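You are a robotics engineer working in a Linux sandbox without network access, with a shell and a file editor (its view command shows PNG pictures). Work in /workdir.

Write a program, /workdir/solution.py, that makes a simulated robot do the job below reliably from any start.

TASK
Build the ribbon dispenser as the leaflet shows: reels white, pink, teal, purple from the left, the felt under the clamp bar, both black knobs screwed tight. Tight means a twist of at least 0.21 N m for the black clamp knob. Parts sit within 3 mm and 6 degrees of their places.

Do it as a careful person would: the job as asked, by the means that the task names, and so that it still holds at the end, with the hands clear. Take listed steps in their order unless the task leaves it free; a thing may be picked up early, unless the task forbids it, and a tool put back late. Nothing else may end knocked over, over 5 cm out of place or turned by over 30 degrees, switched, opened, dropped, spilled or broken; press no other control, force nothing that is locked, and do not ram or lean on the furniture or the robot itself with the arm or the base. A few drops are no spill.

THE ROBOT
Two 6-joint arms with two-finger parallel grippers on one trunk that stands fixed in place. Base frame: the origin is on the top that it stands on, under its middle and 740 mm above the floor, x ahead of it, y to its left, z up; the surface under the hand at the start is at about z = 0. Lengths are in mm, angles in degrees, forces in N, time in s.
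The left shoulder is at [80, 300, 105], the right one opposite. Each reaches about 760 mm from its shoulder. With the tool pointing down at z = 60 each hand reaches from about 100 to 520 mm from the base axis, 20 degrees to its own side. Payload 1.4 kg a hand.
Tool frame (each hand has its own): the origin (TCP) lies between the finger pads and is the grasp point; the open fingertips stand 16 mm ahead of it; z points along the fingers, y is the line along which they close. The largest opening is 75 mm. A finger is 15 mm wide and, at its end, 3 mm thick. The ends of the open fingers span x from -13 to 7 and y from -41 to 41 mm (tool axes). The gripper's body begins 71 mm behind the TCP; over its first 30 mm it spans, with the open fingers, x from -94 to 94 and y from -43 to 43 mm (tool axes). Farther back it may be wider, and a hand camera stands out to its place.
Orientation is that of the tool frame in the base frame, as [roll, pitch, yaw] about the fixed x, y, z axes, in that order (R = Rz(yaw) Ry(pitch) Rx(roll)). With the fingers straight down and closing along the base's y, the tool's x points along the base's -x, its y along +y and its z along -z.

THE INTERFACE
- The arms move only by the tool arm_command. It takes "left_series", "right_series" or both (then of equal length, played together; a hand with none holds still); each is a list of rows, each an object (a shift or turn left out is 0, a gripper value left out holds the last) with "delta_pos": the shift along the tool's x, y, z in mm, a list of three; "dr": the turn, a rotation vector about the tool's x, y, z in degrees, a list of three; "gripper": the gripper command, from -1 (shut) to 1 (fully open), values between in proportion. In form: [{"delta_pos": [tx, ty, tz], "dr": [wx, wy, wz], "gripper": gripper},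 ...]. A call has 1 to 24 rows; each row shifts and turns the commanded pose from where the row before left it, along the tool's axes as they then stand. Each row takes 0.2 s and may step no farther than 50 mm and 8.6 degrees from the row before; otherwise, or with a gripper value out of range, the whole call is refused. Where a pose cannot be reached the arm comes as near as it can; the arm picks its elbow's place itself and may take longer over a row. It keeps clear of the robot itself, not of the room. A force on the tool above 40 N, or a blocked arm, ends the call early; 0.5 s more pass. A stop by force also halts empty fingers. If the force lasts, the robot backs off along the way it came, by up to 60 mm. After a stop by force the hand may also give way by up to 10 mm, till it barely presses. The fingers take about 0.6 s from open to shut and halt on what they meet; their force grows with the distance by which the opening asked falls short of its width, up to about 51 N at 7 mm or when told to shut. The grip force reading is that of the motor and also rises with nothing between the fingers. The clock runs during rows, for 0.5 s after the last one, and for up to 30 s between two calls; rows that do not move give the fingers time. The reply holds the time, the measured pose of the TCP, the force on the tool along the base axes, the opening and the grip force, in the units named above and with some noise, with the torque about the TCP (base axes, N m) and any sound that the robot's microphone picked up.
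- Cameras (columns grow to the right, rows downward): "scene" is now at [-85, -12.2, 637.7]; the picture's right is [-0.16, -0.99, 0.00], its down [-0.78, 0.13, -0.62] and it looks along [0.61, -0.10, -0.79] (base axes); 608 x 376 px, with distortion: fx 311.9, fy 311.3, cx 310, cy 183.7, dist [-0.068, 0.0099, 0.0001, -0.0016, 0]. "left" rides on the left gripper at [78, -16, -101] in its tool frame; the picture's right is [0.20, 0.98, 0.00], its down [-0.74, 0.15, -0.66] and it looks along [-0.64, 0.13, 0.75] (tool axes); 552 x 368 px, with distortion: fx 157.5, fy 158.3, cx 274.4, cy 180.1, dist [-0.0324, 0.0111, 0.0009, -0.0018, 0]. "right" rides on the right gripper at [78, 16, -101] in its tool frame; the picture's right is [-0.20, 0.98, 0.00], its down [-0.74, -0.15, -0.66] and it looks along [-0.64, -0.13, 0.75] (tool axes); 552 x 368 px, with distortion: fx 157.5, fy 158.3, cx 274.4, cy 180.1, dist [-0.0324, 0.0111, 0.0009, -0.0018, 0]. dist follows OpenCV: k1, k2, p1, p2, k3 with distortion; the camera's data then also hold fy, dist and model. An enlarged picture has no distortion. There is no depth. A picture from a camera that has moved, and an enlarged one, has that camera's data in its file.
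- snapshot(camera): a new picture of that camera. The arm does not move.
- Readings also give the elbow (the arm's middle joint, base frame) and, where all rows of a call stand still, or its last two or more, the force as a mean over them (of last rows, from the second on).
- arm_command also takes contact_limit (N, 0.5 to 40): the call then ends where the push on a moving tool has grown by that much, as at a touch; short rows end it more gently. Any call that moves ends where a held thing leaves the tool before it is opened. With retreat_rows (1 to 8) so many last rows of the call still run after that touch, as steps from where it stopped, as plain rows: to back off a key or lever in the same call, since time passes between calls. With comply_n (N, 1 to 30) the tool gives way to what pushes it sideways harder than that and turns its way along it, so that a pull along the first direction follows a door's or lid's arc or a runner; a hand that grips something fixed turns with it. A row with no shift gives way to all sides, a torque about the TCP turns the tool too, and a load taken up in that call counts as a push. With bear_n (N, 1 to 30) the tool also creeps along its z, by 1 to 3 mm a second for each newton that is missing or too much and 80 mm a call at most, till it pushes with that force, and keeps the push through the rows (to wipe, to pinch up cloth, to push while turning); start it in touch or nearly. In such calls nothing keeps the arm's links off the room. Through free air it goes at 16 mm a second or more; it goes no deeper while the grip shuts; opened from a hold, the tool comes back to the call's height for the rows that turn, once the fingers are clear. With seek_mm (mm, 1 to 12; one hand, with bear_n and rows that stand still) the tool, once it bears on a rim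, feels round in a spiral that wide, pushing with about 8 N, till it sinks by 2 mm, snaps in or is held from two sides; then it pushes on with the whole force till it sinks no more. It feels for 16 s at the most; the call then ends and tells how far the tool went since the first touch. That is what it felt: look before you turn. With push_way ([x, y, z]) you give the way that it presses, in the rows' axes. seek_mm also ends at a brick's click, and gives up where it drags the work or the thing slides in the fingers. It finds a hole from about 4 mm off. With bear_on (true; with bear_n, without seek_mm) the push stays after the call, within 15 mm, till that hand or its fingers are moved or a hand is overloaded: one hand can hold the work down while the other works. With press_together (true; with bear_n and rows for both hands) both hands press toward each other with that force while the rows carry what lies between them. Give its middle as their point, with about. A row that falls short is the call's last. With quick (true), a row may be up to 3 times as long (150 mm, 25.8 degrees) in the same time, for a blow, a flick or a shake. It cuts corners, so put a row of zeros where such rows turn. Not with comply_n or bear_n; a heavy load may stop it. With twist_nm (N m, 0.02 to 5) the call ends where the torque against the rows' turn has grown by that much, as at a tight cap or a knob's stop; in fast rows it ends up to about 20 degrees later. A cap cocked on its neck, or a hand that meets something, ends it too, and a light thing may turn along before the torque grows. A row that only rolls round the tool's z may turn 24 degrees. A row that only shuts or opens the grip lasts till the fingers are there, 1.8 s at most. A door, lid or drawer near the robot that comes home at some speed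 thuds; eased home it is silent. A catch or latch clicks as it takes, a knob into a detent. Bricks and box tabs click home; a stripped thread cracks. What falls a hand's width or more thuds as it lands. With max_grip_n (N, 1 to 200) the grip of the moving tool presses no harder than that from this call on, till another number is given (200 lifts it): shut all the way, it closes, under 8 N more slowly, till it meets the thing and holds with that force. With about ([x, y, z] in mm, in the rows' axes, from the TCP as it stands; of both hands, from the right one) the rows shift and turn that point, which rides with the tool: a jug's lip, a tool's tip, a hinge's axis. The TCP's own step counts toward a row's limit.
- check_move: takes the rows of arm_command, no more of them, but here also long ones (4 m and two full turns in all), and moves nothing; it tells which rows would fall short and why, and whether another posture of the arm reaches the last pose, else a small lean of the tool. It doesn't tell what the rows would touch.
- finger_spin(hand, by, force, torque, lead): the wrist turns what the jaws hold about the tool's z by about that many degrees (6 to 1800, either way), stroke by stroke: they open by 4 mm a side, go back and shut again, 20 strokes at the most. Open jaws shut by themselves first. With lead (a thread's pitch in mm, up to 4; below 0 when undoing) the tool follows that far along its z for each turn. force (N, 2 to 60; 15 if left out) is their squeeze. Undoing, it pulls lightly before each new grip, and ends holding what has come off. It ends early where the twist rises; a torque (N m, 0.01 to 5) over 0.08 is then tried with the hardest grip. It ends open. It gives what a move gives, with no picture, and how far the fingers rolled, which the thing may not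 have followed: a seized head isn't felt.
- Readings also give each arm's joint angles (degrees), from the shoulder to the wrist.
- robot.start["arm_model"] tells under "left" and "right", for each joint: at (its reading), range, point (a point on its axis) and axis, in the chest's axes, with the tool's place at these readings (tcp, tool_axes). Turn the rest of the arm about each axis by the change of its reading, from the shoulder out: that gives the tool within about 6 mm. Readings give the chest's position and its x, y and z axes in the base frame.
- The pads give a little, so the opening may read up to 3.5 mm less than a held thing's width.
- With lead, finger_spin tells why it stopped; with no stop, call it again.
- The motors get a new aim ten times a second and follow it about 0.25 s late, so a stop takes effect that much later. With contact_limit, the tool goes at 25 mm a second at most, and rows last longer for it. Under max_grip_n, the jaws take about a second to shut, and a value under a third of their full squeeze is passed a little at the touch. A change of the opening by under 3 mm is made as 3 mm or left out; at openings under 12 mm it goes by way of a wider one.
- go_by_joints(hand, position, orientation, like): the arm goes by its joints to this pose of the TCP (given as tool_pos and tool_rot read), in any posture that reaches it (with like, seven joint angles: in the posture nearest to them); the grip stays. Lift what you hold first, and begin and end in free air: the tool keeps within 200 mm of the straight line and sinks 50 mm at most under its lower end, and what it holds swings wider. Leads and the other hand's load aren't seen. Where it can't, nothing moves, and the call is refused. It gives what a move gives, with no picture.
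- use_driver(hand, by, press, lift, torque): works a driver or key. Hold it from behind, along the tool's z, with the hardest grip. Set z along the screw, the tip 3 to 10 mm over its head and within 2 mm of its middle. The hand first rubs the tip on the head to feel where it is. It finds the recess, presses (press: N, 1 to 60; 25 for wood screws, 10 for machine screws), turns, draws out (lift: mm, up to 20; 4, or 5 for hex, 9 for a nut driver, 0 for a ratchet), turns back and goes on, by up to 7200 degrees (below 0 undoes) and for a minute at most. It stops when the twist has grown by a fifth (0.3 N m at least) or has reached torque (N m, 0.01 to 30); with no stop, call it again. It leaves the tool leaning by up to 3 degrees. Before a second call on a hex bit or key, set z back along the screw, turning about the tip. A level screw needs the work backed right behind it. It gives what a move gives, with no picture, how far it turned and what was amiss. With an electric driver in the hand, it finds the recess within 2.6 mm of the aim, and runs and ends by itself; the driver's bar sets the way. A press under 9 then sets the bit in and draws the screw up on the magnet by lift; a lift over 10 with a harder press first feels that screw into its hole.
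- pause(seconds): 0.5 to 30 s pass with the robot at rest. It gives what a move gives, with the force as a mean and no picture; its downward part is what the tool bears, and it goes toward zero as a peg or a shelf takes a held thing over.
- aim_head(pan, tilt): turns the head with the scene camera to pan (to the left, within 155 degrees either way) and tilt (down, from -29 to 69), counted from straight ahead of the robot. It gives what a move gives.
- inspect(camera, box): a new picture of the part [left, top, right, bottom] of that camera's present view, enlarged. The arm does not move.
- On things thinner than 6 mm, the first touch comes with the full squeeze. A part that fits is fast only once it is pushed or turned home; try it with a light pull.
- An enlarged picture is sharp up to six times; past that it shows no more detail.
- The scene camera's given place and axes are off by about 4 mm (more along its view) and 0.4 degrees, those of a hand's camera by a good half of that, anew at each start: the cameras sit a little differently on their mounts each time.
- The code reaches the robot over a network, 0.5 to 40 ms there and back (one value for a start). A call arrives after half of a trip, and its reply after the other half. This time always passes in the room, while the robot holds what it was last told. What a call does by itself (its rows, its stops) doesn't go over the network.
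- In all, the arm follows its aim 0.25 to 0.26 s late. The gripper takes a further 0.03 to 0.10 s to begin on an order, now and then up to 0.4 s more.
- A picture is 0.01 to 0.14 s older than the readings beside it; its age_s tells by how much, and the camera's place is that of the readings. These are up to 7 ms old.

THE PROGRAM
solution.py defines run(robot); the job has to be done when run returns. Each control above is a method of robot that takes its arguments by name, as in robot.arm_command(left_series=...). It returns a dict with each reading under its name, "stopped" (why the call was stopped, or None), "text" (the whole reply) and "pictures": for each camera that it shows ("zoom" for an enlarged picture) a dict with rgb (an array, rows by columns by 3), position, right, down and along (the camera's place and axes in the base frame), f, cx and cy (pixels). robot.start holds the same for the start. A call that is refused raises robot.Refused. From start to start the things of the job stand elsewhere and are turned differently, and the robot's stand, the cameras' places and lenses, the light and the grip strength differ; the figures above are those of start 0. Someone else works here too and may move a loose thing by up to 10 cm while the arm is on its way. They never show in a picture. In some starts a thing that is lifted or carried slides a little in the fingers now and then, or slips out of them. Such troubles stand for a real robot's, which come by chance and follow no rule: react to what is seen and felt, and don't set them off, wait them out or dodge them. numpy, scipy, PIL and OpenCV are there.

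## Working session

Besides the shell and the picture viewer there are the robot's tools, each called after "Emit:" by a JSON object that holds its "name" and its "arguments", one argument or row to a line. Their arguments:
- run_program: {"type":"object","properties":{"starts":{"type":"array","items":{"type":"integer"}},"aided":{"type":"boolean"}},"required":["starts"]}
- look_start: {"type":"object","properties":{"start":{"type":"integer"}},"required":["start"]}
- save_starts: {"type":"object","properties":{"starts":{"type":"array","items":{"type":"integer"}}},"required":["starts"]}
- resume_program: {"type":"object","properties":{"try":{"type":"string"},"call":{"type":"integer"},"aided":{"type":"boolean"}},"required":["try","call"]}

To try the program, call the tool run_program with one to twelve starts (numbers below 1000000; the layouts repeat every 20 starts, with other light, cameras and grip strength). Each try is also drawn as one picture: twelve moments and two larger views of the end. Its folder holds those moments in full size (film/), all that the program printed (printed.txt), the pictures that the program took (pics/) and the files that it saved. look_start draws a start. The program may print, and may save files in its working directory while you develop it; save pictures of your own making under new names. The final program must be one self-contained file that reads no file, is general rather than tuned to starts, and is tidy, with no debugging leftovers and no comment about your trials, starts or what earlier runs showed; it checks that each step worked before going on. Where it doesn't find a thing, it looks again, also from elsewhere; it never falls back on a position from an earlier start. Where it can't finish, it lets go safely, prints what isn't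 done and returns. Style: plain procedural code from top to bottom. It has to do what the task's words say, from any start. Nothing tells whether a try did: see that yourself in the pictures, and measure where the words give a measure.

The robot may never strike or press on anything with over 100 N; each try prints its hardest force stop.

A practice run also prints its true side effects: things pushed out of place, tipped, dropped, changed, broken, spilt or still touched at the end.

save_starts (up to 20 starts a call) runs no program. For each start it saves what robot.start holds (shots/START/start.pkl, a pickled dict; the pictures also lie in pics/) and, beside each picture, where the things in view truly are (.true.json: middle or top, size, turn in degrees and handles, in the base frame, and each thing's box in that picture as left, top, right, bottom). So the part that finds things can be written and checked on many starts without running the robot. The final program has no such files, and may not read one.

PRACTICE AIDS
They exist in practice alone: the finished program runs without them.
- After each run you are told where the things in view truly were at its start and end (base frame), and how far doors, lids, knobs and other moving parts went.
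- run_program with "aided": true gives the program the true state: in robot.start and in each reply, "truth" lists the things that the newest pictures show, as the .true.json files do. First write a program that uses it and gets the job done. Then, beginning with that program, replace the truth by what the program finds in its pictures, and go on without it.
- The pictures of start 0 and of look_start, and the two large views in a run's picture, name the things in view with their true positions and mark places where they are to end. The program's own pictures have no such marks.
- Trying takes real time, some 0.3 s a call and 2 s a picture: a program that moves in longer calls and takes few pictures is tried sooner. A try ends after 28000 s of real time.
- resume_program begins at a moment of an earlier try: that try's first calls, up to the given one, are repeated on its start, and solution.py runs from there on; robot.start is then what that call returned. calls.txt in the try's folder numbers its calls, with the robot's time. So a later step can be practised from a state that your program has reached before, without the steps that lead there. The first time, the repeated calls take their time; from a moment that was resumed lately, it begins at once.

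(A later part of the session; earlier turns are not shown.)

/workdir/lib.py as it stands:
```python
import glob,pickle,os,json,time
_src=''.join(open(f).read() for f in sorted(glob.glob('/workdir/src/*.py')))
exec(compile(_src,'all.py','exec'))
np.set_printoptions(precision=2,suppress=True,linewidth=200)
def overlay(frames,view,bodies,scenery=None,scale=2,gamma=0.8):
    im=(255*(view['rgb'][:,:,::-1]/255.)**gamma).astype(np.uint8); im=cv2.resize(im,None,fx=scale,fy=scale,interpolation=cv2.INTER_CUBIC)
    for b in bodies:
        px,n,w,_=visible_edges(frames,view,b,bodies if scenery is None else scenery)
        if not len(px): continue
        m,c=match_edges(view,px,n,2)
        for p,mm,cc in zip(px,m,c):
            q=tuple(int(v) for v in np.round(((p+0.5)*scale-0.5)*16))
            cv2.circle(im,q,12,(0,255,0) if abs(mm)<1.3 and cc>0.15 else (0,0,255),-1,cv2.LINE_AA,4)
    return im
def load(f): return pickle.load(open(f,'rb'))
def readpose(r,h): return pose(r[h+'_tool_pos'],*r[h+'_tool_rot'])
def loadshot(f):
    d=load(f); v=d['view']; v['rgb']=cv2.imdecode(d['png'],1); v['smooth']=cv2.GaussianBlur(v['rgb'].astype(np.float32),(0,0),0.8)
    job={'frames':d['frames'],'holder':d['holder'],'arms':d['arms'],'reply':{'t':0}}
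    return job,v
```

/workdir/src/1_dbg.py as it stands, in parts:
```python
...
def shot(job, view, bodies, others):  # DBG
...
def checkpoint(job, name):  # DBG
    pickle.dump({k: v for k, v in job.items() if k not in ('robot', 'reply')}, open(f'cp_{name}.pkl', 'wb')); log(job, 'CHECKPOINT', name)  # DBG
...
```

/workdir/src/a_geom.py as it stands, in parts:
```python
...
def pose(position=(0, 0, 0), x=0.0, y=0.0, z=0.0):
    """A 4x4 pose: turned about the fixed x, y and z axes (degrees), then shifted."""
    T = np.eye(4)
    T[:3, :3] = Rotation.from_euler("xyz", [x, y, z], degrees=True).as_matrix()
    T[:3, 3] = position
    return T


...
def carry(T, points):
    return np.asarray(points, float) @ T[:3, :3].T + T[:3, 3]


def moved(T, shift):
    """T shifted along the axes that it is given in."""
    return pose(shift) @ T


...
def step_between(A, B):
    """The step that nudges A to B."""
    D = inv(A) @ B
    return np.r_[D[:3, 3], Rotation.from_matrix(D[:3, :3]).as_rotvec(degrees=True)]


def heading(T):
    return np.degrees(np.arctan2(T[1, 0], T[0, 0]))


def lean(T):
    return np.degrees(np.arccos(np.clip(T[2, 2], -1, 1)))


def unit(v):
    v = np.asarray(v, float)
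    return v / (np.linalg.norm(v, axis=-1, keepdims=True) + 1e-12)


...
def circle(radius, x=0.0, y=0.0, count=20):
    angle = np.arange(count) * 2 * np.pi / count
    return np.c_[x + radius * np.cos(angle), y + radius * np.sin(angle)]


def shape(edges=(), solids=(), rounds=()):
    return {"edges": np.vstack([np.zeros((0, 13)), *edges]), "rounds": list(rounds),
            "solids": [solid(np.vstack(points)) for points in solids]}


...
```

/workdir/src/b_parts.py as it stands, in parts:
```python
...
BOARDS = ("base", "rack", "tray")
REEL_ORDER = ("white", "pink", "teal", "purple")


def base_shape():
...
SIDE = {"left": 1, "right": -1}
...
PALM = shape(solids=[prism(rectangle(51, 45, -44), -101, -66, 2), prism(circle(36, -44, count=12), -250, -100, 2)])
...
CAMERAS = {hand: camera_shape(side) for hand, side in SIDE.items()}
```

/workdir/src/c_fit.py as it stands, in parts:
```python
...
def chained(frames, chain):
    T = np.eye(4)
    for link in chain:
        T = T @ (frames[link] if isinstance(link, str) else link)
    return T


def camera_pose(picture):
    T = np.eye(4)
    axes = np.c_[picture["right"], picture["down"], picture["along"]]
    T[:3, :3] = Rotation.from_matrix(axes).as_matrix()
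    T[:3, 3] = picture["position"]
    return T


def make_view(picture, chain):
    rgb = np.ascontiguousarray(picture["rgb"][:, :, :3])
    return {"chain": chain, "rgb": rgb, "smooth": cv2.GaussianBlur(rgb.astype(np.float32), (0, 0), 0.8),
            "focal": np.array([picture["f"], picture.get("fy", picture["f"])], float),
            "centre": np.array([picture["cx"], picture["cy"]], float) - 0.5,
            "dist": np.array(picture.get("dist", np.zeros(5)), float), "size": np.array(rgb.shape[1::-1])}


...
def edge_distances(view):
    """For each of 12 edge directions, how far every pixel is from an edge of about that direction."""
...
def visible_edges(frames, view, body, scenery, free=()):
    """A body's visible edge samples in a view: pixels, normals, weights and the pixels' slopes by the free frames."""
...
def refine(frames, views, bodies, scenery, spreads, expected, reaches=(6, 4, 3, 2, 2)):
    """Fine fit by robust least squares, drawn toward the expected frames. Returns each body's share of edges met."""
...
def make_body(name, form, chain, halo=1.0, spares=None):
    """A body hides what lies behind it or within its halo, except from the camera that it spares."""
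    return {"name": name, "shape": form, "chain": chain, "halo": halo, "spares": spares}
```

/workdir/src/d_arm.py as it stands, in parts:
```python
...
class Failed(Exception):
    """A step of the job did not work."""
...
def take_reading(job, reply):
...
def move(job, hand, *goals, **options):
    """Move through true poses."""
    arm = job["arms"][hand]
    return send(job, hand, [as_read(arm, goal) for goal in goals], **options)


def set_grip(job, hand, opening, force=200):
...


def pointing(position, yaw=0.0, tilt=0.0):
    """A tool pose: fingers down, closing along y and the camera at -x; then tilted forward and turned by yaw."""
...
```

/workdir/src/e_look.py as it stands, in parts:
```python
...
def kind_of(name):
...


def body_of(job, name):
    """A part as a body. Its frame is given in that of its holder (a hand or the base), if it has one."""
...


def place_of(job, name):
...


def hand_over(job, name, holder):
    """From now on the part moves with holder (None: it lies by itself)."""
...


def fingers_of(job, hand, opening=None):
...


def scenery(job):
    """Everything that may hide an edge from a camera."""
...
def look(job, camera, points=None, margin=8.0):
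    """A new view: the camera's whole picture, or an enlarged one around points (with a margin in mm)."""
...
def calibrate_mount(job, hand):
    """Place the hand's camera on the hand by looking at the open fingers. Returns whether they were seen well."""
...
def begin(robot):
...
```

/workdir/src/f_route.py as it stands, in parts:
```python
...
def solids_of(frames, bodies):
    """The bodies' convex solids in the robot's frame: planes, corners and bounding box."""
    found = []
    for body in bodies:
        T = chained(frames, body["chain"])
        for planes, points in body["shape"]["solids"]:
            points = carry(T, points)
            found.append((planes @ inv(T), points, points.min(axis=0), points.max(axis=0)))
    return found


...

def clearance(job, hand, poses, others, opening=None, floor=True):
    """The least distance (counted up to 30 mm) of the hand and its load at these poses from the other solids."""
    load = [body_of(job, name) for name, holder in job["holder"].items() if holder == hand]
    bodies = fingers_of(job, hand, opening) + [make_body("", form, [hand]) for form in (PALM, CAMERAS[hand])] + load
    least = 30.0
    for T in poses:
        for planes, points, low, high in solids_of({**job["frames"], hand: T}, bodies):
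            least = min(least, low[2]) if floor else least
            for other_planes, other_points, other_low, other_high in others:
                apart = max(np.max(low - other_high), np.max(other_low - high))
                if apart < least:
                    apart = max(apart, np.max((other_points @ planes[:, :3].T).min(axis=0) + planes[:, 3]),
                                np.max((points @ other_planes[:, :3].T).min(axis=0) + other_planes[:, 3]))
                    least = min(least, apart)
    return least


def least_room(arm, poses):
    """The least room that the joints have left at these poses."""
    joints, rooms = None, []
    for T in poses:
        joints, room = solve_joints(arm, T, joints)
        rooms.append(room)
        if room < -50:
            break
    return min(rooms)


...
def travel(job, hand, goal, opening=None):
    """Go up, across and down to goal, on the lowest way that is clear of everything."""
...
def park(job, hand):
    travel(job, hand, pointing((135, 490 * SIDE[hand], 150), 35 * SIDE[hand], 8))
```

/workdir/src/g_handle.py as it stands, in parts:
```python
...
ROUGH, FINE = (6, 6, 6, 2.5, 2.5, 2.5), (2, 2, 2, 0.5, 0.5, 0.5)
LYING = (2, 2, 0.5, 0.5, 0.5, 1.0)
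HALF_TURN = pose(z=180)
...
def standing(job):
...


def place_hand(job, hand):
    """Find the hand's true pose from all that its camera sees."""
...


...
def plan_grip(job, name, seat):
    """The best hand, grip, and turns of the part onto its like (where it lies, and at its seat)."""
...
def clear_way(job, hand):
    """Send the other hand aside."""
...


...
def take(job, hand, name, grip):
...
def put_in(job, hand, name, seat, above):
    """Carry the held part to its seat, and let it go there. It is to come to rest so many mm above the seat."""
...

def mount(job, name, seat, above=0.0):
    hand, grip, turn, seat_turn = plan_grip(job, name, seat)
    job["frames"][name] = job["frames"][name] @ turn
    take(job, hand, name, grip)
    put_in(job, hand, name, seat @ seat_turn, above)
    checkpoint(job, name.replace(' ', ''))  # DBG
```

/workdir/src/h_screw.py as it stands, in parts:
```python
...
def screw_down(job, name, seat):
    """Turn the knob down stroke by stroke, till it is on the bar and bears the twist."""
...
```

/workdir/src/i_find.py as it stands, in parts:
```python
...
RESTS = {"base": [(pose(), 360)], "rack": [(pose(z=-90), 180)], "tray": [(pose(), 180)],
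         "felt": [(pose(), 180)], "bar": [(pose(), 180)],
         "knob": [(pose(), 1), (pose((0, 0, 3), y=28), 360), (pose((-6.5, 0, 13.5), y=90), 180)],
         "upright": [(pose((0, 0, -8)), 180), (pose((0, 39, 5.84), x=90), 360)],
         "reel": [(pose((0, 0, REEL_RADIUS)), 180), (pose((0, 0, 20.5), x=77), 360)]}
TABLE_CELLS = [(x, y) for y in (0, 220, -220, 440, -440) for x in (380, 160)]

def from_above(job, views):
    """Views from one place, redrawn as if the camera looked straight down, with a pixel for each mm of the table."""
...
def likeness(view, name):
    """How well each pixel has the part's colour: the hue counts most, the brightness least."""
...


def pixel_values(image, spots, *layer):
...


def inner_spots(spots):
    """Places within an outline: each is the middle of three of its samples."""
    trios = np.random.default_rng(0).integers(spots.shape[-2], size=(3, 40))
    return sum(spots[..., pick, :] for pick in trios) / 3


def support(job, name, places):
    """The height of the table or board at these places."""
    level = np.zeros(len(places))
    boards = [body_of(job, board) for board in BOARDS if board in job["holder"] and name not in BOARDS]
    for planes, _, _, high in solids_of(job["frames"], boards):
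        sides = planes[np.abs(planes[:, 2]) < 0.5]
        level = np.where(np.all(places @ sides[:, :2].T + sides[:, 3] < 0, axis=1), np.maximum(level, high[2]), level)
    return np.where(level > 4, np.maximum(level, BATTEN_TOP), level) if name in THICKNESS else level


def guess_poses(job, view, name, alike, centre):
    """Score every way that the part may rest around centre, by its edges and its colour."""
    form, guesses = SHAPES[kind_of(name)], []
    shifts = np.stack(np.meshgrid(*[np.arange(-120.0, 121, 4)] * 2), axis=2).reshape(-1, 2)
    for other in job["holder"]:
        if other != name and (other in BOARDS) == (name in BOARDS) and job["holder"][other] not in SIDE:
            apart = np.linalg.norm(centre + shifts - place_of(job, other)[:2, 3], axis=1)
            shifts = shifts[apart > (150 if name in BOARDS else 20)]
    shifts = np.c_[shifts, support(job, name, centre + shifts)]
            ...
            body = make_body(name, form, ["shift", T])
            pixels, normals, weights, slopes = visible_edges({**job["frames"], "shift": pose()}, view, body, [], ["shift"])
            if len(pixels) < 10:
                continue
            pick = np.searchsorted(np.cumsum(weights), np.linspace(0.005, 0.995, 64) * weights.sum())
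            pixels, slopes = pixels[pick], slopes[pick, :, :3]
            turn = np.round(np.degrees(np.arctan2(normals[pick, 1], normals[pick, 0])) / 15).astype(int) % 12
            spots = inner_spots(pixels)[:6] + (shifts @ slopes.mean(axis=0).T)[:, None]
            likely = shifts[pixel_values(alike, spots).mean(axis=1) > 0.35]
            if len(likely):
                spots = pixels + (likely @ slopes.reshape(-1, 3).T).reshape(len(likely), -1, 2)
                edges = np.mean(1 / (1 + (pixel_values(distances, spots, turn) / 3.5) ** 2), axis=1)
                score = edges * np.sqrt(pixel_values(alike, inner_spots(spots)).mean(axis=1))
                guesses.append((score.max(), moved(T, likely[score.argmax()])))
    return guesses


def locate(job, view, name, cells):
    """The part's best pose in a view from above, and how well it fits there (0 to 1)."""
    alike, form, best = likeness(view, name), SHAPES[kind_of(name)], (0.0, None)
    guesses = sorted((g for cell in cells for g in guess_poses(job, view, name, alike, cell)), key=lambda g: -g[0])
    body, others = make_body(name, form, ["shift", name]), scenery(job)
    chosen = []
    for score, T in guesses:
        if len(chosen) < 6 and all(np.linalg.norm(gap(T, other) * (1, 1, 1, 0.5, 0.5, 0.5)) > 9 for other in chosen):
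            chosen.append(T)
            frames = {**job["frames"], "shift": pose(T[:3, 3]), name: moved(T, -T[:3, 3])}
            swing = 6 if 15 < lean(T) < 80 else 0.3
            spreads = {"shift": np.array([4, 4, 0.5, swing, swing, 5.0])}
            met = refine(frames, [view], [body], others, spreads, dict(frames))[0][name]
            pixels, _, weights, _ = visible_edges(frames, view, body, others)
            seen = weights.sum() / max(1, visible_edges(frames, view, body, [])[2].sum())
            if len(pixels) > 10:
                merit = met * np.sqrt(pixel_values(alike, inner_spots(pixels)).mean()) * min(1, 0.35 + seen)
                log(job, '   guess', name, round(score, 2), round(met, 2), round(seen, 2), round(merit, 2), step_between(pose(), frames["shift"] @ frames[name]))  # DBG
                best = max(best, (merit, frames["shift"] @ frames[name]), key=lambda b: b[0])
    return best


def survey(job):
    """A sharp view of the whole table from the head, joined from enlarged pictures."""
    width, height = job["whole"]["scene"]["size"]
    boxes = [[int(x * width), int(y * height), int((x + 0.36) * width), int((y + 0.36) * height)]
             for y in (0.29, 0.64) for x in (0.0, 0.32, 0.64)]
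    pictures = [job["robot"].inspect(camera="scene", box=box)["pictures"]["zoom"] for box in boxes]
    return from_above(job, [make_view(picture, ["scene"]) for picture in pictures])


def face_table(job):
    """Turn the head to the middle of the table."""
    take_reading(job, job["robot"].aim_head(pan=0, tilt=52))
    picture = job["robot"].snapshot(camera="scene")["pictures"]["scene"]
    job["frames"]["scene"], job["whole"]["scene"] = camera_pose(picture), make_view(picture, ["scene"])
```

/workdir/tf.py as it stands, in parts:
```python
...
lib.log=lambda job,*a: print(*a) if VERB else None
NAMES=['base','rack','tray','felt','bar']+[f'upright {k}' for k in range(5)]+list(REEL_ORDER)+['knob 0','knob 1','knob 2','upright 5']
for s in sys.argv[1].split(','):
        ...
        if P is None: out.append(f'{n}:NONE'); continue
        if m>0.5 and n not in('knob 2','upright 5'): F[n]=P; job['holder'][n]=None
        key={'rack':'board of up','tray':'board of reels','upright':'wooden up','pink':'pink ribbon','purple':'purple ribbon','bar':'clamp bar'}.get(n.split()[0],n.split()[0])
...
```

```bash
cd /workdir && python3 - <<'E'
p='src/i_find.py'; s=open(p).read()
s=s.replace('''def support(job''','''def colour_fit(name, alike, spots):
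    """How well the inside of an outline has the part's colour. Half of a board may be covered."""
    return np.sqrt(np.minimum(1, pixel_values(alike, inner_spots(spots)).mean(axis=-1) * (2 if name in BOARDS else 1.1)))


def support(job''')
s=s.replace("edges * np.sqrt(pixel_values(alike, inner_spots(spots)).mean(axis=1))","edges * colour_fit(name, alike, spots)")
s=s.replace("met * np.sqrt(pixel_values(alike, inner_spots(pixels)).mean())","met * colour_fit(name, alike, pixels)")
s=s.replace("pixel_values(alike, spots).mean(axis=1) > 0.35]","pixel_values(alike, spots).mean(axis=1) > (0.1 if name in BOARDS else 0.35)]")
open(p,'w').write(s)
E
export OMP_NUM_THREADS=1 OPENBLAS_NUM_THREADS=1; python3 tf.py 2,3,5,6,8,9 & python3 tf.py 10,12,13,15,16,18; wait
```

```text
10 13 ba97/-1 ra81/3Y-5 tr77/5 fe84/3 ba94/3 up91/3 up90/4 up89/3 up81/2 up80/4 wh72/3 * pi44/13 te78/4 pu92/2 kn95/2 * kn75/845L90 * kn64/880L90 * up58/23
2 18 ba100/-1 ra79/4Y5 tr92/5 fe82/4 ba91/4 up90/4 up89/4 up88/4 * up88/3 * up82/4 wh77/3 pi91/-1 te87/4 pu93/4 kn96/4 * kn99/4 * knob 2:NONE * up45/19
3 13 ba96/-1 ra88/-1Y4 tr80/-1 fe79/8 ba89/9 up89/7 up89/8 up86/8 up92/9 up87/7 wh83/11 * pi38/16 * te17/7 pu89/-1 kn95/10 kn96/10 * knob 2:NONE * up61/33
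5 11 ba99/-1 ra74/1Y-2 tr89/3 fe81/1 ba93/0 up89/1 up88/1 up88/2 up86/1 up82/2 wh80/3 pi87/3 te87/3 pu89/3 kn95/2 * kn98/3L26 * knob 2:NONE * up57/19
12 36 ba98/-1 * ra71/590Y-90 * tr70/600 * fe83/7 * ba92/7 * up91/10 * up72/11 * up73/12 * up71/13 * up59/14 * wh75/6 * pi70/13 * te77/14 * pu99/6 * kn98/5 * kn97/4L29 * knob 2:NONE * up49/12
6 13 ba98/-1 * ra68/7Y-5 tr85/12 fe81/7 ba93/7 up90/8 up89/7 up87/8 up85/7 up86/7 wh71/12 pi84/11 te88/12 pu96/10 kn94/10 kn94/14L27 * knob 2:NONE * up53/164
13 10 ba97/-1 ra83/3Y5 tr84/6 fe79/2 ba91/3 up89/2 up86/2 up85/3 up83/1 up77/3 wh71/6 pi82/5 te89/6 pu96/4 kn95/5 kn73/3L25 * knob 2:NONE * up51/17
15 12 ba98/-1 ra81/10Y2 tr84/7 fe83/8 ba92/8 up84/8 up90/9 up85/9 up85/9 up83/10 * wh70/6 pi79/7 te88/7 pu93/6 kn94/7 kn79/13L30 * knob 2:NONE * up51/26
16 13 ba97/-1 ra76/14Y-0 tr86/11 fe87/13 ba84/11 up88/10 up91/11 up87/12 up82/13 up85/14 wh75/11 pi89/12 te87/11 pu95/11 kn98/11 * kn93/15L29 * kn10/527L90 * up49/27
8 39 ba81/-1 * ra65/593Y-90 * tr62/622 * fe76/6 * ba86/6 * up87/23 * up78/25 * up86/24 * up86/23 * up65/26 * wh67/8 * pi80/3 * te90/2 * pu93/7 * kn95/6 * kn95/15 * knob 2:NONE * up57/7
9 13 ba98/-1 ra89/4Y2 tr79/7 fe70/3 ba94/4 up87/3 up87/4 up86/4 up85/2 up85/4 wh71/7 pi88/7 te89/7 pu86/7 kn95/6 kn91/9L30 * knob 2:NONE * up57/21
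18 28 ba98/-1 * ra67/99Y-7 tr87/4 fe80/1 ba91/0 * up73/15 * up71/16 * up69/15 * up82/14 * up70/15 wh73/2 pi81/3 te87/3 pu93/3 kn98/3 kn71/7L26 * knob 2:NONE * up53/7
```

```bash
cd /workdir && export OMP_NUM_THREADS=1 OPENBLAS_NUM_THREADS=1; (python3 tf.py 13 v | grep -E 'knob [01]' | cut -c1-100) & (python3 tf.py 18 v | grep -E 'rack' | cut -c1-100); wait; python3 - <<'E'
import cv2,numpy as np
cv2.imwrite('/tmp/m.png',np.vstack([cv2.imread(f'/tmp/f{s}.png')[100:480,100:1150] for s in (8,12,18)]))
E
```

```text
   guess knob 0 0.81 0.97 1.0 0.95 [ 388.03 -273.47    8.65    0.      0.      0.  ]
   guess knob 0 0.81 0.6 0.96 0.6 [ 245.84 -258.91   11.66  -32.04   11.87  136.88]
   guess knob 0 0.8 0.63 0.91 0.63 [ 391.36 -274.35   11.62  -39.28    6.97  155.58]
   guess knob 0 0.79 0.61 0.98 0.61 [ 244.7  -259.85   11.65  -27.68   15.4   117.58]
   guess knob 0 0.78 0.62 0.97 0.62 [ 248.54 -256.32   11.65   41.55    0.79 -175.08]
   guess knob 0 0.78 0.72 0.98 0.72 [ 242.11 -260.69   11.67  -16.93   21.2    78.57]
   guess knob 1 0.81 0.6 0.96 0.6 [ 245.84 -258.91   11.66  -32.04   11.87  136.88]
   guess knob 1 0.79 0.61 0.98 0.61 [ 244.7  -259.85   11.65  -27.68   15.4   117.58]
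   guess knob 1 0.78 0.62 0.97 0.62 [ 248.54 -256.32   11.65   41.55    0.79 -175.08]
   guess knob 1 0.78 0.72 0.98 0.72 [ 242.11 -260.69   11.67  -16.93   21.2    78.57]
   guess knob 1 0.77 0.6 0.94 0.58 [ 248.43 -258.42   11.64  -37.88    7.14  155.84]
   guess knob 1 0.76 0.73 0.98 0.73 [ 240.99 -260.23   11.66  -13.03   22.95   58.97]
   guess rack 0.71 0.71 1.0 0.65 [333.1  238.44   0.09   0.05  -0.09  -7.18]
   guess rack 0.55 0.53 1.0 0.51 [354.54 255.98   0.01  -0.04   0.02  82.77]
   guess rack 0.49 0.4 1.0 0.4 [353.22 255.3   -0.05  -0.03   0.02 -90.23]
   guess rack 0.47 0.53 0.89 0.52 [235.13 253.07  -0.03  -0.03  -0.01  -8.8 ]
   guess rack 0.44 0.4 0.76 0.36 [365.71  82.29   0.01  -0.02  -0.01   0.58]
   guess rack 0.43 0.41 1.0 0.4 [353.74 208.26  -0.03   0.01   0.03 -89.13]
   guess rack 0.71 0.71 1.0 0.65 [333.1  238.44   0.09   0.05  -0.09  -7.18]
   guess rack 0.55 0.53 1.0 0.51 [354.54 255.98   0.01  -0.04   0.02  82.77]
   guess rack 0.54 0.67 0.89 0.67 [236.7  250.77   0.04   0.05  -0.01  -7.3 ]
   guess rack 0.53 0.55 1.0 0.55 [ 317.1  -334.69    0.05   -0.04   -0.02    0.36]
   guess rack 0.51 0.54 1.0 0.54 [ 371.59 -333.79    0.01   -0.03   -0.      1.02]
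   guess rack 0.49 0.6 0.87 0.6 [ 297.49 -354.54    0.05   -0.     -0.05  -89.65]
```

View /tmp/m.png

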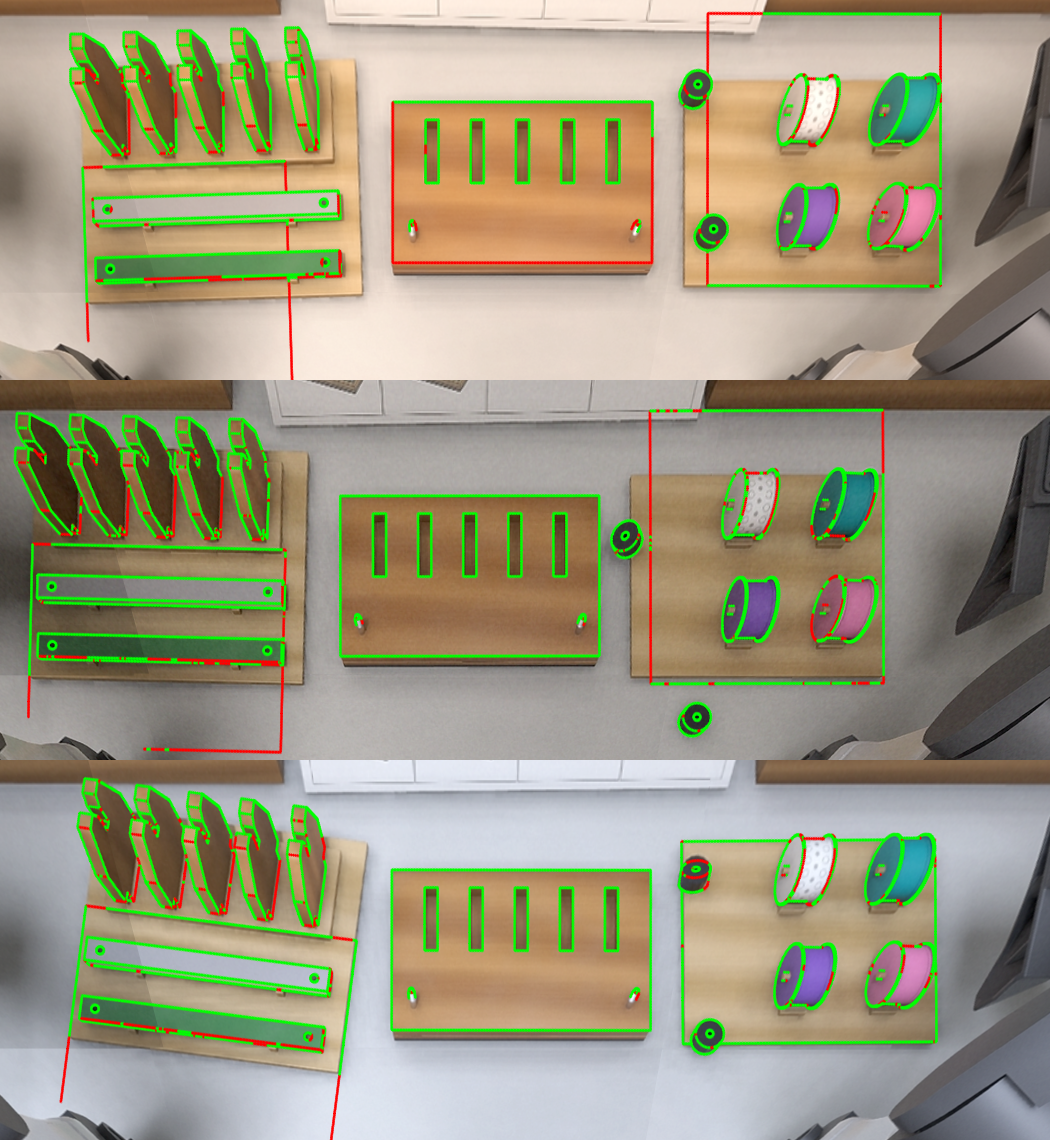

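```bash
cd /workdir && python3 - <<'E'
p='src/i_find.py'; s=open(p).read()
a=s.index('def inner_spots'); b=s.index('def support(job')
s=s[:a]+'''def colour_fit(name, alike, outline):
    """How well the inside of an outline has the part's colour. A laden board is judged along its rim instead."""
    if name in ("rack", "tray"):
        outward = 0.06 * (outline - outline.mean(axis=-2, keepdims=True))
        return np.sqrt(np.mean(pixel_values(alike, outline - outward) * (1 - pixel_values(alike, outline + outward)), axis=-1))
    trios = np.random.default_rng(0).integers(outline.shape[-2], size=(3, 40))
    return np.sqrt(pixel_values(alike, sum(outline[..., pick, :] for pick in trios) / 3).mean(axis=-1))


'''+s[b:]
a=s.index('def guess_poses'); b=s.index('def survey')
s=s[:a]+'''def guess_poses(job, view, name, alike, rest, period, centre):
    """For each turn of the resting part, its likeliest place around centre, with a score for its edges and colour."""
    shifts = np.stack(np.meshgrid(*[np.arange(-120.0, 121, 4)] * 2), axis=2).reshape(-1, 2)
    for other in standing(job):
        if other != name and (other in BOARDS) == (name in BOARDS):
            apart = np.linalg.norm(centre + shifts - place_of(job, other)[:2, 3], axis=1)
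            shifts = shifts[apart > (150 if name in BOARDS else 20)]
    shifts = np.c_[shifts, support(job, name, centre + shifts)]
    form, distances, guesses = SHAPES[kind_of(name)], edge_distances(view)[:, 1:-1, 1:-1], []
    size = np.linalg.norm(carry(rest, form["edges"][:, :3])[:, :2], axis=1).max()
    for yaw in np.arange(0, period, np.clip(400 / size, 3, 20)):
        T = pose((*centre, 0), z=yaw) @ rest
        body = make_body(name, form, ["shift", T])
        pixels, normals, weights, slopes = visible_edges({**job["frames"], "shift": pose()}, view, body, [], ["shift"])
        if len(pixels) < 10:
            continue
        pick = np.searchsorted(np.cumsum(weights), np.linspace(0.005, 0.995, 64) * weights.sum())
        pixels, slopes = pixels[pick], slopes[pick, :, :3]
        turn = np.round(np.degrees(np.arctan2(normals[pick, 1], normals[pick, 0])) / 15).astype(int) % 12
        near = cv2.blur(alike, (9, 9)) if yaw == 0 else near
        likely = shifts[pixel_values(near, pixels.mean(axis=0) + shifts @ slopes.mean(axis=0).T) > (name not in BOARDS) * 0.1]
        if len(likely):
            outlines = pixels + (likely @ slopes.reshape(-1, 3).T).reshape(len(likely), -1, 2)
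            edges = np.mean(1 / (1 + (pixel_values(distances, outlines, turn) / 3.5) ** 2), axis=1)
            score = edges * colour_fit(name, alike, outlines)
            guesses.append((score.max(), moved(T, likely[score.argmax()])))
    return guesses


def judge_pose(job, view, name, alike, T):
    """Refine a guessed pose. Returns how well it then fits (0 to 1), and the pose."""
    frames, others = {**job["frames"], "shift": pose(T[:3, 3]), name: moved(T, -T[:3, 3])}, scenery(job)
    body, swing = make_body(name, SHAPES[kind_of(name)], ["shift", name]), 6 if 15 < lean(T) < 80 else 0.3
    spreads = {"shift": np.array([4, 4, 6 if name == "base" else 0.5, swing, swing, 5.0])}
    met = refine(frames, [view], [body], others, spreads, dict(frames))[0][name]
    pixels, _, weights, _ = visible_edges(frames, view, body, others)
    seen = weights.sum() / max(1, visible_edges(frames, view, body, [])[2].sum())
    merit = met * colour_fit(name, alike, pixels) * min(1, 0.35 + seen) if len(pixels) > 10 else 0.0
    log(job, '   guess', name, round(met, 2), round(seen, 2), round(merit, 2), step_between(pose(), frames["shift"] @ frames[name]))  # DBG
    return merit, frames["shift"] @ frames[name]


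def locate(job, view, name, cells):
    """How well the part fits at its best pose in a view from above, and that pose."""
    alike, results = likeness(view, name), [(0.0, None)]
    for rest, period in RESTS[kind_of(name)]:
        guesses, chosen = [g for cell in cells for g in guess_poses(job, view, name, alike, rest, period, cell)], []
        for _, T in sorted(guesses, key=lambda guess: -guess[0]):
            if len(chosen) < 4 and all(np.linalg.norm(gap(T, other) * (1, 1, 1, 0.5, 0.5, 0.5)) > 9 for other in chosen):
                chosen.append(T)
        results += [judge_pose(job, view, name, alike, T) for T in chosen]
    return max(results, key=lambda result: result[0])


'''+s[b:]
s=s.replace('''        near = cv2.blur(alike, (9, 9)) if yaw == 0 else near
        likely = shifts[pixel_values(near, pixels.mean(axis=0) + shifts @ slopes.mean(axis=0).T) > (name not in BOARDS) * 0.1]
''','''        middles = pixels.mean(axis=0) + (shifts @ slopes.mean(axis=0).T)[:, None] + circle(6, count=4)
        likely = shifts if name in BOARDS else shifts[pixel_values(alike, middles).max(axis=1) > 0.3]
''')
open(p,'w').write(s)
s=open('tf.py').read()
s=s.replace("        if m>0.5 and","        if n=='base': F['scene']=moved(F['scene'],(0,0,-P[2,3])); out.append(f'dz{P[2,3]:.0f}'); P=pose((*P[:2,3],0),z=heading(P))\n        if m>0.5 and").replace(",'knob 2','upright 5']","]")
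open('tf.py','w').write(s)
E
export OMP_NUM_THREADS=1 OPENBLAS_NUM_THREADS=1; python3 tf.py 2,3,5,6,8,9 & python3 tf.py 10,12,13,15,16,18; wait
```

```text
10 32 dz-5 ba94/-1 * ra66/3Y-5 * tr60/2 fe78/4 ba91/5 up86/4 up87/5 up87/5 up78/6 up76/5 * wh72/2 * pi32/12 te72/1 pu85/3 kn90/3 * kn71/849L90
2 36 dz0 ba98/-1 * ra66/4Y5 * tr68/4 fe78/4 ba86/3 up86/4 up85/3 up84/4 * up84/3 * up78/3 wh73/3 pi88/-1 te82/4 pu84/4 kn92/4 * kn98/4
3 20 dz2 ba95/-1 ra70/-1Y4 * tr59/-1 fe76/8 ba84/9 up82/8 up88/9 up85/8 up85/9 up83/7 wh78/9 * pi46/23L77 * te29/10 pu85/-1 kn91/9 kn92/8
5 28 dz-2 ba95/-1 * ra57/1Y-1 * tr66/3 fe77/1 ba89/1 up86/1 up83/1 up84/0 up83/1 up78/0 wh73/2 pi83/3 te86/3 pu88/3 kn90/2 * kn96/4L25
6 31 dz3 ba96/-1 * ra56/5Y-5 * tr64/9 fe75/6 ba89/5 up85/5 up83/6 up86/5 up83/4 up81/4 * wh70/6 pi80/9 te85/9 pu83/8 kn90/12L27 kn90/8
8 30 dz7 ba97/-1 * ra58/1Y2 * tr59/2 fe76/1 ba89/2 up83/2 up85/1 up82/1 up79/1 up79/1 * wh64/2 pi80/3 te85/2 pu88/2 kn90/2 kn93/2
9 23 dz1 ba97/-1 ra74/3Y2 * tr57/6 * fe67/3 ba90/3 up83/2 up81/4 up83/3 up80/1 up81/3 * wh68/6 pi84/6 te87/6 pu84/6 kn90/6 kn87/8L30Traceback (most recent call last):
  File "/workdir/tf.py", line 11, in <module>
    near={'base':(300,-50),'rack':(300,200),'tray':(300,-350)}.get(n) or tuple(F['tray' if kind_of(n) in('reel','knob') else 'rack'][:2,3])
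                                                                               ~^^^^^^^^^^^^^^^^^^^^^^^^^^^^^^^^^^^^^^^^^^^^^^^^^^^^
KeyError: 'rack'
```

```bash
cd /workdir && python3 - <<'E'
p='src/f_route.py'; s=open(p).read()
a=s.index('def clearance'); b=s.index('def least_room')
s=s[:a]+'''def separation(solids, others, least=30.0):
    """The least distance between two sets of solids, counted up to least. It is negative where they overlap."""
    for planes, points, low, high in solids:
        for other_planes, other_points, other_low, other_high in others:
            apart = max(np.max(low - other_high), np.max(other_low - high))
            if apart < least:
                apart = max(apart, np.max((other_points @ planes[:, :3].T).min(axis=0) + planes[:, 3]),
                            np.max((points @ other_planes[:, :3].T).min(axis=0) + other_planes[:, 3]))
                least = min(least, apart)
    return least


def clearance(job, hand, poses, others, opening=None, floor=True):
    """The least distance of the hand and its load at these poses from the other solids, and from the table."""
    load = [body_of(job, name) for name, holder in job["holder"].items() if holder == hand]
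    bodies = fingers_of(job, hand, opening) + [make_body("", form, [hand]) for form in (PALM, CAMERAS[hand])] + load
    solids = [found for T in poses for found in solids_of({**job["frames"], hand: T}, bodies)]
    return separation(solids, others, min([30.0] + [low[2] for _, _, low, _ in solids if floor]))


'''+s[b:]
open(p,'w').write(s)
p='src/i_find.py'; s=open(p).read()
a=s.index('def colour_fit'); b=s.index('    trios =')
s=s[:a]+'''def colour_fit(name, alike, outline):
    """How well the inside of an outline has the part's colour. For some, that colour must also end at the outline."""
    if kind_of(name) in ("rack", "tray", "knob"):
        outward = 7 * unit(outline - outline.mean(axis=-2, keepdims=True))
        change = pixel_values(alike, outline - outward) * (1 - pixel_values(alike, outline + outward))
        return np.sqrt(np.minimum(1, 1.7 * change.mean(axis=-1)))
'''+s[b:]
s=s.replace('''    log(job, '   guess',''','''    rivals = [body_of(job, n) for n in standing(job) if n != name and (n in BOARDS) == (name in BOARDS)]
    if separation(solids_of(frames, [body]), solids_of(frames, rivals)) < -6:
        merit = 0.0
    log(job, '   guess',''')
s=s.replace("min(1, 0.35 + seen) if","min(1, 0.35 + seen) * (1 - lean(T) / 900) if")
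a=s.index('def face_table')
s=s[:a]+'''def overview(job, hand, spot):
    """A view from above, taken by a hand's camera."""
    clear_way(job, hand)
    travel(job, hand, spot, 75)
    place_hand(job, hand)
    width, height = job["whole"][hand]["size"]
    boxes = [[int(x * width), 0, int((x + 0.55) * width), int(0.55 * height)] for x in (0.0, 0.45, 0.225)]
    pictures = [job["robot"].inspect(camera=hand, box=box)["pictures"]["zoom"] for box in boxes]
    return from_above(job, [look(job, hand)] + [make_view(picture, job["whole"][hand]["chain"]) for picture in pictures])


def spot_in(job, view, name, near):
    """Look for a part in a view from above, first near a place and then all over the table. Notes where it lies."""
    merit, T = locate(job, view, name, [near])
    if merit < 0.65:
        merit, T = locate(job, view, name, TABLE_CELLS)
    log(job, 'SPOT', name, round(merit, 2), T is not None and step_between(pose(), T))  # DBG
    if merit > 0.55:
        job["frames"][name], job["holder"][name] = T, None
    return merit > 0.55


def find(job, name, near):
    """Look for a part with the head, and failing that with the hands' cameras from other sides."""
    job["holder"].pop(name, None)
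    for hand in SIDE:
        park(job, hand)
    if spot_in(job, survey(job), name, near):
        return
    for hand, spot, middle in sorted(OUTLOOKS, key=lambda outlook: np.linalg.norm(np.subtract(outlook[2], near))):
        if spot_in(job, overview(job, hand, spot), name, near):
            return
    raise Failed(f"{name} is nowhere to be seen")


def face_table(job):
    """Turn the head to the middle of the table."""
    take_reading(job, job["robot"].aim_head(pan=0, tilt=52))
    picture = job["robot"].snapshot(camera="scene")["pictures"]["scene"]
    job["frames"]["scene"], job["whole"]["scene"] = camera_pose(picture), make_view(picture, ["scene"])


def take_stock(job):
    """Find the base, the boards and as many of the parts as the head can see."""
    frames, view = job["frames"], survey(job)
    if not spot_in(job, view, "base", (300, 0)):
        raise Failed("the base is not to be seen")
    frames["scene"] = moved(frames["scene"], (0, 0, -frames["base"][2, 3]))
    frames["base"] = pose((*frames["base"][:2, 3], 0), z=heading(frames["base"]))
    for name in ("rack", "tray", *PARTS):
        spot_in(job, view, name, usual_place(job, name))
    shot(job, view, [body_of(job, n) for n in job["holder"]], scenery(job))  # DBG


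def usual_place(job, name):
    """Where to begin looking for a thing: the rack and its parts to the left of the base, the rest to the right."""
    board, side = ("tray", -1) if kind_of(name) in ("tray", "knob", "reel") else ("rack", 1)
    return (job["frames"][board] if board in job["holder"] else job["frames"]["base"] @ pose((0, 290 * side, 0)))[:2, 3]


'''
s=s.replace('''TABLE_CELLS =''','''OUTLOOKS = [("left", pointing((270, -130, 190), -90, 30), (150, -330)), ("right", pointing((270, 130, 190), 90, 30), (150, 330)),
            ("right", pointing((330, -380, 170), -10, 15), (380, -400)), ("left", pointing((330, 300, 170), 0, 15), (380, 300)),
            ("left", pointing((370, 20, 160), -35, 15), (400, 0))]
TABLE_CELLS =''')
open(p,'w').write(s)
p='src/b_parts.py'; s=open(p).read()
s=s.replace('''"teal", "purple")
''','''"teal", "purple")
PARTS = ("felt", "bar", "knob 1", "knob 2", *(f"upright {k}" for k in range(1, 6)), *REEL_ORDER)
''',1)
open(p,'w').write(s)
E
export OMP_NUM_THREADS=1 OPENBLAS_NUM_THREADS=1; python3 tf.py 2,3,5,6,8,9 & python3 tf.py 10,12,13,15,16,18; wait
```

```text
10 20 dz-5 ba94/-1 ra80/4Y-4 tr79/2 fe78/4 ba91/5 up87/5 up86/5 up86/5 up78/6 up77/4 * wh71/2 * pi32/12 te72/1 pu85/3 kn98/3 * kn65/849L90
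2 22 dz0 ba98/-1 ra86/4Y5 tr90/5 fe78/4 ba86/3 up86/4 up85/3 up84/4 * up84/3 * up78/3 wh74/3 pi88/-1 te83/4 pu87/4 kn97/4 * kn99/4
3 16 dz2 ba95/-1 ra82/-1Y4 tr78/-1 fe76/8 ba84/9 up82/8 up88/9 up85/8 up85/9 up83/7 wh79/9 * pi42/23L77 * te29/10 pu84/-1 kn98/8 kn97/9
5 15 dz-2 ba95/-1 ra75/1Y-1 tr85/3 fe77/1 ba89/1 up86/1 up83/1 up84/0 up83/1 up78/0 wh75/2 pi82/3 te84/3 pu87/3 kn97/2 * kn95/4L25
12 36 dz-0 ba95/-1 * ra63/8Y-1 tr91/6 fe80/7 ba88/7 up88/6 up83/6 up85/7 up78/7 * up69/7 * wh72/6 pi82/6 te84/6 pu85/7 * kn98/5 * kn82/3L27
6 17 dz3 ba96/-1 ra74/5Y-5 tr84/9 fe75/6 ba89/5 up85/5 up83/6 up86/5 up83/4 up81/4 * wh70/6 pi80/9 te85/9 pu83/8 kn97/8 kn91/12L27
13 17 dz2 ba96/-1 ra86/2Y6 tr80/4 fe74/1 ba86/1 up86/1 up84/1 up82/1 up79/1 up73/2 * wh67/3 pi79/3 te86/4 pu84/3 kn98/3 kn98/4
8 17 dz7 ba97/-1 ra77/1Y2 tr76/2 fe76/1 ba89/2 up83/2 up85/1 up82/1 up79/1 up79/1 * wh63/2 pi79/3 te85/2 pu87/2 kn97/2 kn96/2
15 17 dz-1 ba96/-1 ra79/9Y2 tr82/7 fe77/7 ba89/7 up80/7 up86/8 up81/8 up82/8 up79/9 * wh67/7 pi77/8 te84/7 pu89/6 kn97/7 kn81/12L31
16 15 dz-1 ba95/-1 ra72/13Y-1 tr83/12 fe84/13 ba82/11 up84/10 up87/11 up78/12 up83/11 up77/13 wh72/11 pi84/12 te83/12 pu91/11 kn98/11 * kn92/16L30
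9 18 dz1 ba97/-1 ra90/3Y2 tr74/6 * fe67/3 ba90/3 up83/2 up81/4 up83/3 up80/1 up81/3 * wh69/6 pi84/6 te86/6 pu83/6 kn97/6 kn88/8L30
18 16 dz-2 ba97/-1 ra73/1Y-7 tr80/2 fe76/2 ba89/2 up85/2 up83/2 up81/2 up82/2 up79/1 * wh69/1 pi79/1 te83/1 pu85/2 kn98/2 kn96/2
```

```bash
cd /workdir && python3 - <<'E'
p='src/i_find.py'; s=open(p).read()
s=s.replace('''{**job["frames"], "shift": pose(T[:3, 3]), name: moved(T, -T[:3, 3])}, scenery(job)''','''{**job["frames"], "shift": pose(T[:3, 3])}, scenery(job)''')
s=s.replace('''["shift", name]), 6 if 15 < lean(T) < 80 else 0.3''','''["shift", moved(T, -T[:3, 3])]), 6 if 15 < lean(T) < 80 else 0.3''')
s=s.replace('''frames["shift"] @ frames[name]''','''chained(frames, body["chain"])''')
a=s.index('def spot_in'); 
s=s[:a]+'''def spot_in(job, view, name):
    """Look for a thing in a view from above: where it was, near there, then all over the table. Notes where it lies."""
    frames, least = job["frames"], 0.72 if kind_of(name) == "knob" else 0.55
    merit, T = judge_pose(job, view, name, likeness(view, name), place_of(job, name)) if name in job["holder"] else (0, None)
    for cells in ([usual_place(job, name)], TABLE_CELLS):
        if merit < least + 0.08:
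            merit, T = max((merit, T), locate(job, view, name, cells), key=lambda result: result[0])
    log(job, 'SPOT', name, round(merit, 2), T is not None and step_between(pose(), T))  # DBG
    if merit > least:
        frames[name], job["holder"][name] = T, None
    return merit > least


def usual_place(job, name):
    """Where to begin looking for a thing: where it was last, else on its board, which lies beside the base."""
    board, side = ("tray", -1) if kind_of(name) in ("tray", "knob", "reel") else ("rack", 1)
    for known in (name, board):
        if known in job["holder"] and (name != "base" or known == name):
            return place_of(job, known)[:2, 3]
    return np.array([300.0, 0]) if name == "base" else carry(job["frames"]["base"], (0, 290 * side, 0))[:2]


def face_table(job):
    """Turn the head to the middle of the table."""
    take_reading(job, job["robot"].aim_head(pan=0, tilt=52))
    picture = job["robot"].snapshot(camera="scene")["pictures"]["scene"]
    job["frames"]["scene"], job["whole"]["scene"] = camera_pose(picture), make_view(picture, ["scene"])


def take_stock(job):
    """With the arms aside, find the base, the boards and the loose parts that the head can see."""
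    for hand in SIDE:
        park(job, hand)
    frames, view = job["frames"], survey(job)
    if spot_in(job, view, "base"):
        frames["scene"] = moved(frames["scene"], (0, 0, -frames["base"][2, 3]))
        frames["base"] = pose((*frames["base"][:2, 3], 0), z=heading(frames["base"]))
    elif "base" not in job["holder"]:
        raise Failed("the base is not to be seen")
    for name in ("rack", "tray", *PARTS):
        if name not in job["done"] and not spot_in(job, view, name) and name in PARTS:
            job["holder"].pop(name, None)
    shot(job, view, [body_of(job, n) for n in job["holder"]], scenery(job))  # DBG


def look_from_elsewhere(job, name):
    """Look for a part that the head cannot see with the hands' cameras, from one side after the other."""
    near = job["frames"][name][:2, 3] if name in job["frames"] and False else usual_place(job, name)
    for hand, spot, _ in sorted(OUTLOOKS, key=lambda outlook: np.linalg.norm(outlook[2] - near)):
        view = overview(job, hand, spot)
        found = spot_in(job, view, name)
        shot(job, view, [body_of(job, n) for n in job["holder"]], scenery(job))  # DBG
        if found:
            return
    raise Failed(f"{name} is nowhere to be seen")


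'''
s=s.replace('''job["frames"][name][:2, 3] if name in job["frames"] and False else ''','')
open(p,'w').write(s)
p='src/f_route.py'; s=open(p).read()
s=s.replace('''    travel(job, hand, pointing((135, 490 * SIDE[hand], 150), 35 * SIDE[hand], 8))''','''    spot = pointing((135, 490 * SIDE[hand], 150), 35 * SIDE[hand], 8)
    if np.linalg.norm(gap(job["frames"][hand], spot)) > 40:
        travel(job, hand, spot)''')
open(p,'w').write(s)
p='src/g_handle.py'; s=open(p).read()
s=s.replace("LYING = (2, 2, 0.5, 0.5, 0.5, 1.0)","LYING = (3, 3, 3, 2, 2, 2)")
a=s.index("def mount(")
s=s[:a]
open(p,'w').write(s)
E
cat > src/j_main.py <<'E'
# ---------------------------------------------------------------- the job

def get_ready(job):
    """Raise the hands, place their cameras on them, and swing them aside."""
    for hand, side in SIDE.items():
        start = job["frames"][hand]
        move(job, hand, moved(start, (-20, 0, 150 - start[2, 3])), pointing((200, 440 * side, 150), 0, 12))
        calibrate_mount(job, hand)
    face_table(job)


def next_of(job, kind):
    """Of the like parts that are still loose, the one nearest to the base, or else one that is yet to be found."""
    loose = [name for name in PARTS if name.split()[0] == kind and name not in job["done"]]
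    return min(loose, key=lambda n: np.linalg.norm(gap(job["frames"]["base"], place_of(job, n))[:3]) if n in job["holder"] else 1e4)


def back_off(job):
    """After a mishap: let go, and draw the hands up out of the work."""
    for hand in SIDE:
        for name in [name for name, holder in job["holder"].items() if holder == hand]:
            hand_over(job, name, None)
        if job["frames"][hand][2, 3] < 125:
            set_grip(job, hand, max(42, job["arms"][hand]["opening"]))
            move(job, hand, moved(job["frames"][hand], (0, 0, 40)))


def mount(job, kind, seat):
    """Put a part of this kind into its seat. After a mishap, look at everything anew and try again."""
    for _ in range(4):
        name = next_of(job, kind)
        try:
            if name not in job["holder"]:
                look_from_elsewhere(job, name)
            hand, grip, turn, seat_turn = plan_grip(job, name, seat)
            job["frames"][name] = job["frames"][name] @ turn
            take(job, hand, name, grip)
            put_in(job, hand, name, seat @ seat_turn, 5.7 if kind == "knob" else 0.0)
            if kind == "knob":
                screw_down(job, name, seat)
            job["done"].append(name)
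            checkpoint(job, name.replace(' ', ''))  # DBG
            return
        except Failed as mishap:
            log(job, 'MISHAP', mishap)  # DBG
            for c in ('scene', 'left', 'right'): shot(job, look(job, c), [], [])  # DBG
            if job["holder"].get(name) in ("base", *SIDE): raise  # DBG
            back_off(job)
            take_stock(job)
    raise Failed(f"{name} could not be put in")


STEPS = [("felt", pose((STUD_X, 0, BASE_TOP))), ("bar", pose((STUD_X, 0, BASE_TOP + THICKNESS["felt"]))),
         *(("knob", pose((STUD_X, y, CLAMP_TOP))) for y in (STUD_Y, -STUD_Y)),
         *(("upright", pose((SLOT_X, k * SLOT_PITCH, BASE_TOP - TAB))) for k in range(-2, 3)),
         *((name, pose((SLOT_X, (1.5 - k) * SLOT_PITCH, BASE_TOP - TAB + AXLE_HEIGHT))) for k, name in enumerate(REEL_ORDER))]


def run(robot):
    job = begin(robot)
    try:
        get_ready(job)
        take_stock(job)
        for kind, seat in STEPS:
            mount(job, kind, seat)
        for hand in SIDE:
            park(job, hand)
    except Failed as trouble:
        log(job, 'FAILED', trouble)  # DBG
        print("Not done:", trouble)
E
cat > solution.py <<'E'
import sys; sys.path.insert(0,'/workdir')
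from exp import *
E
sed -i "/checkpoint(job, name.replace(' ', '') + 'tight')/d" src/h_screw.py; python3 -c "import lib"
```

```text
(no output)
```

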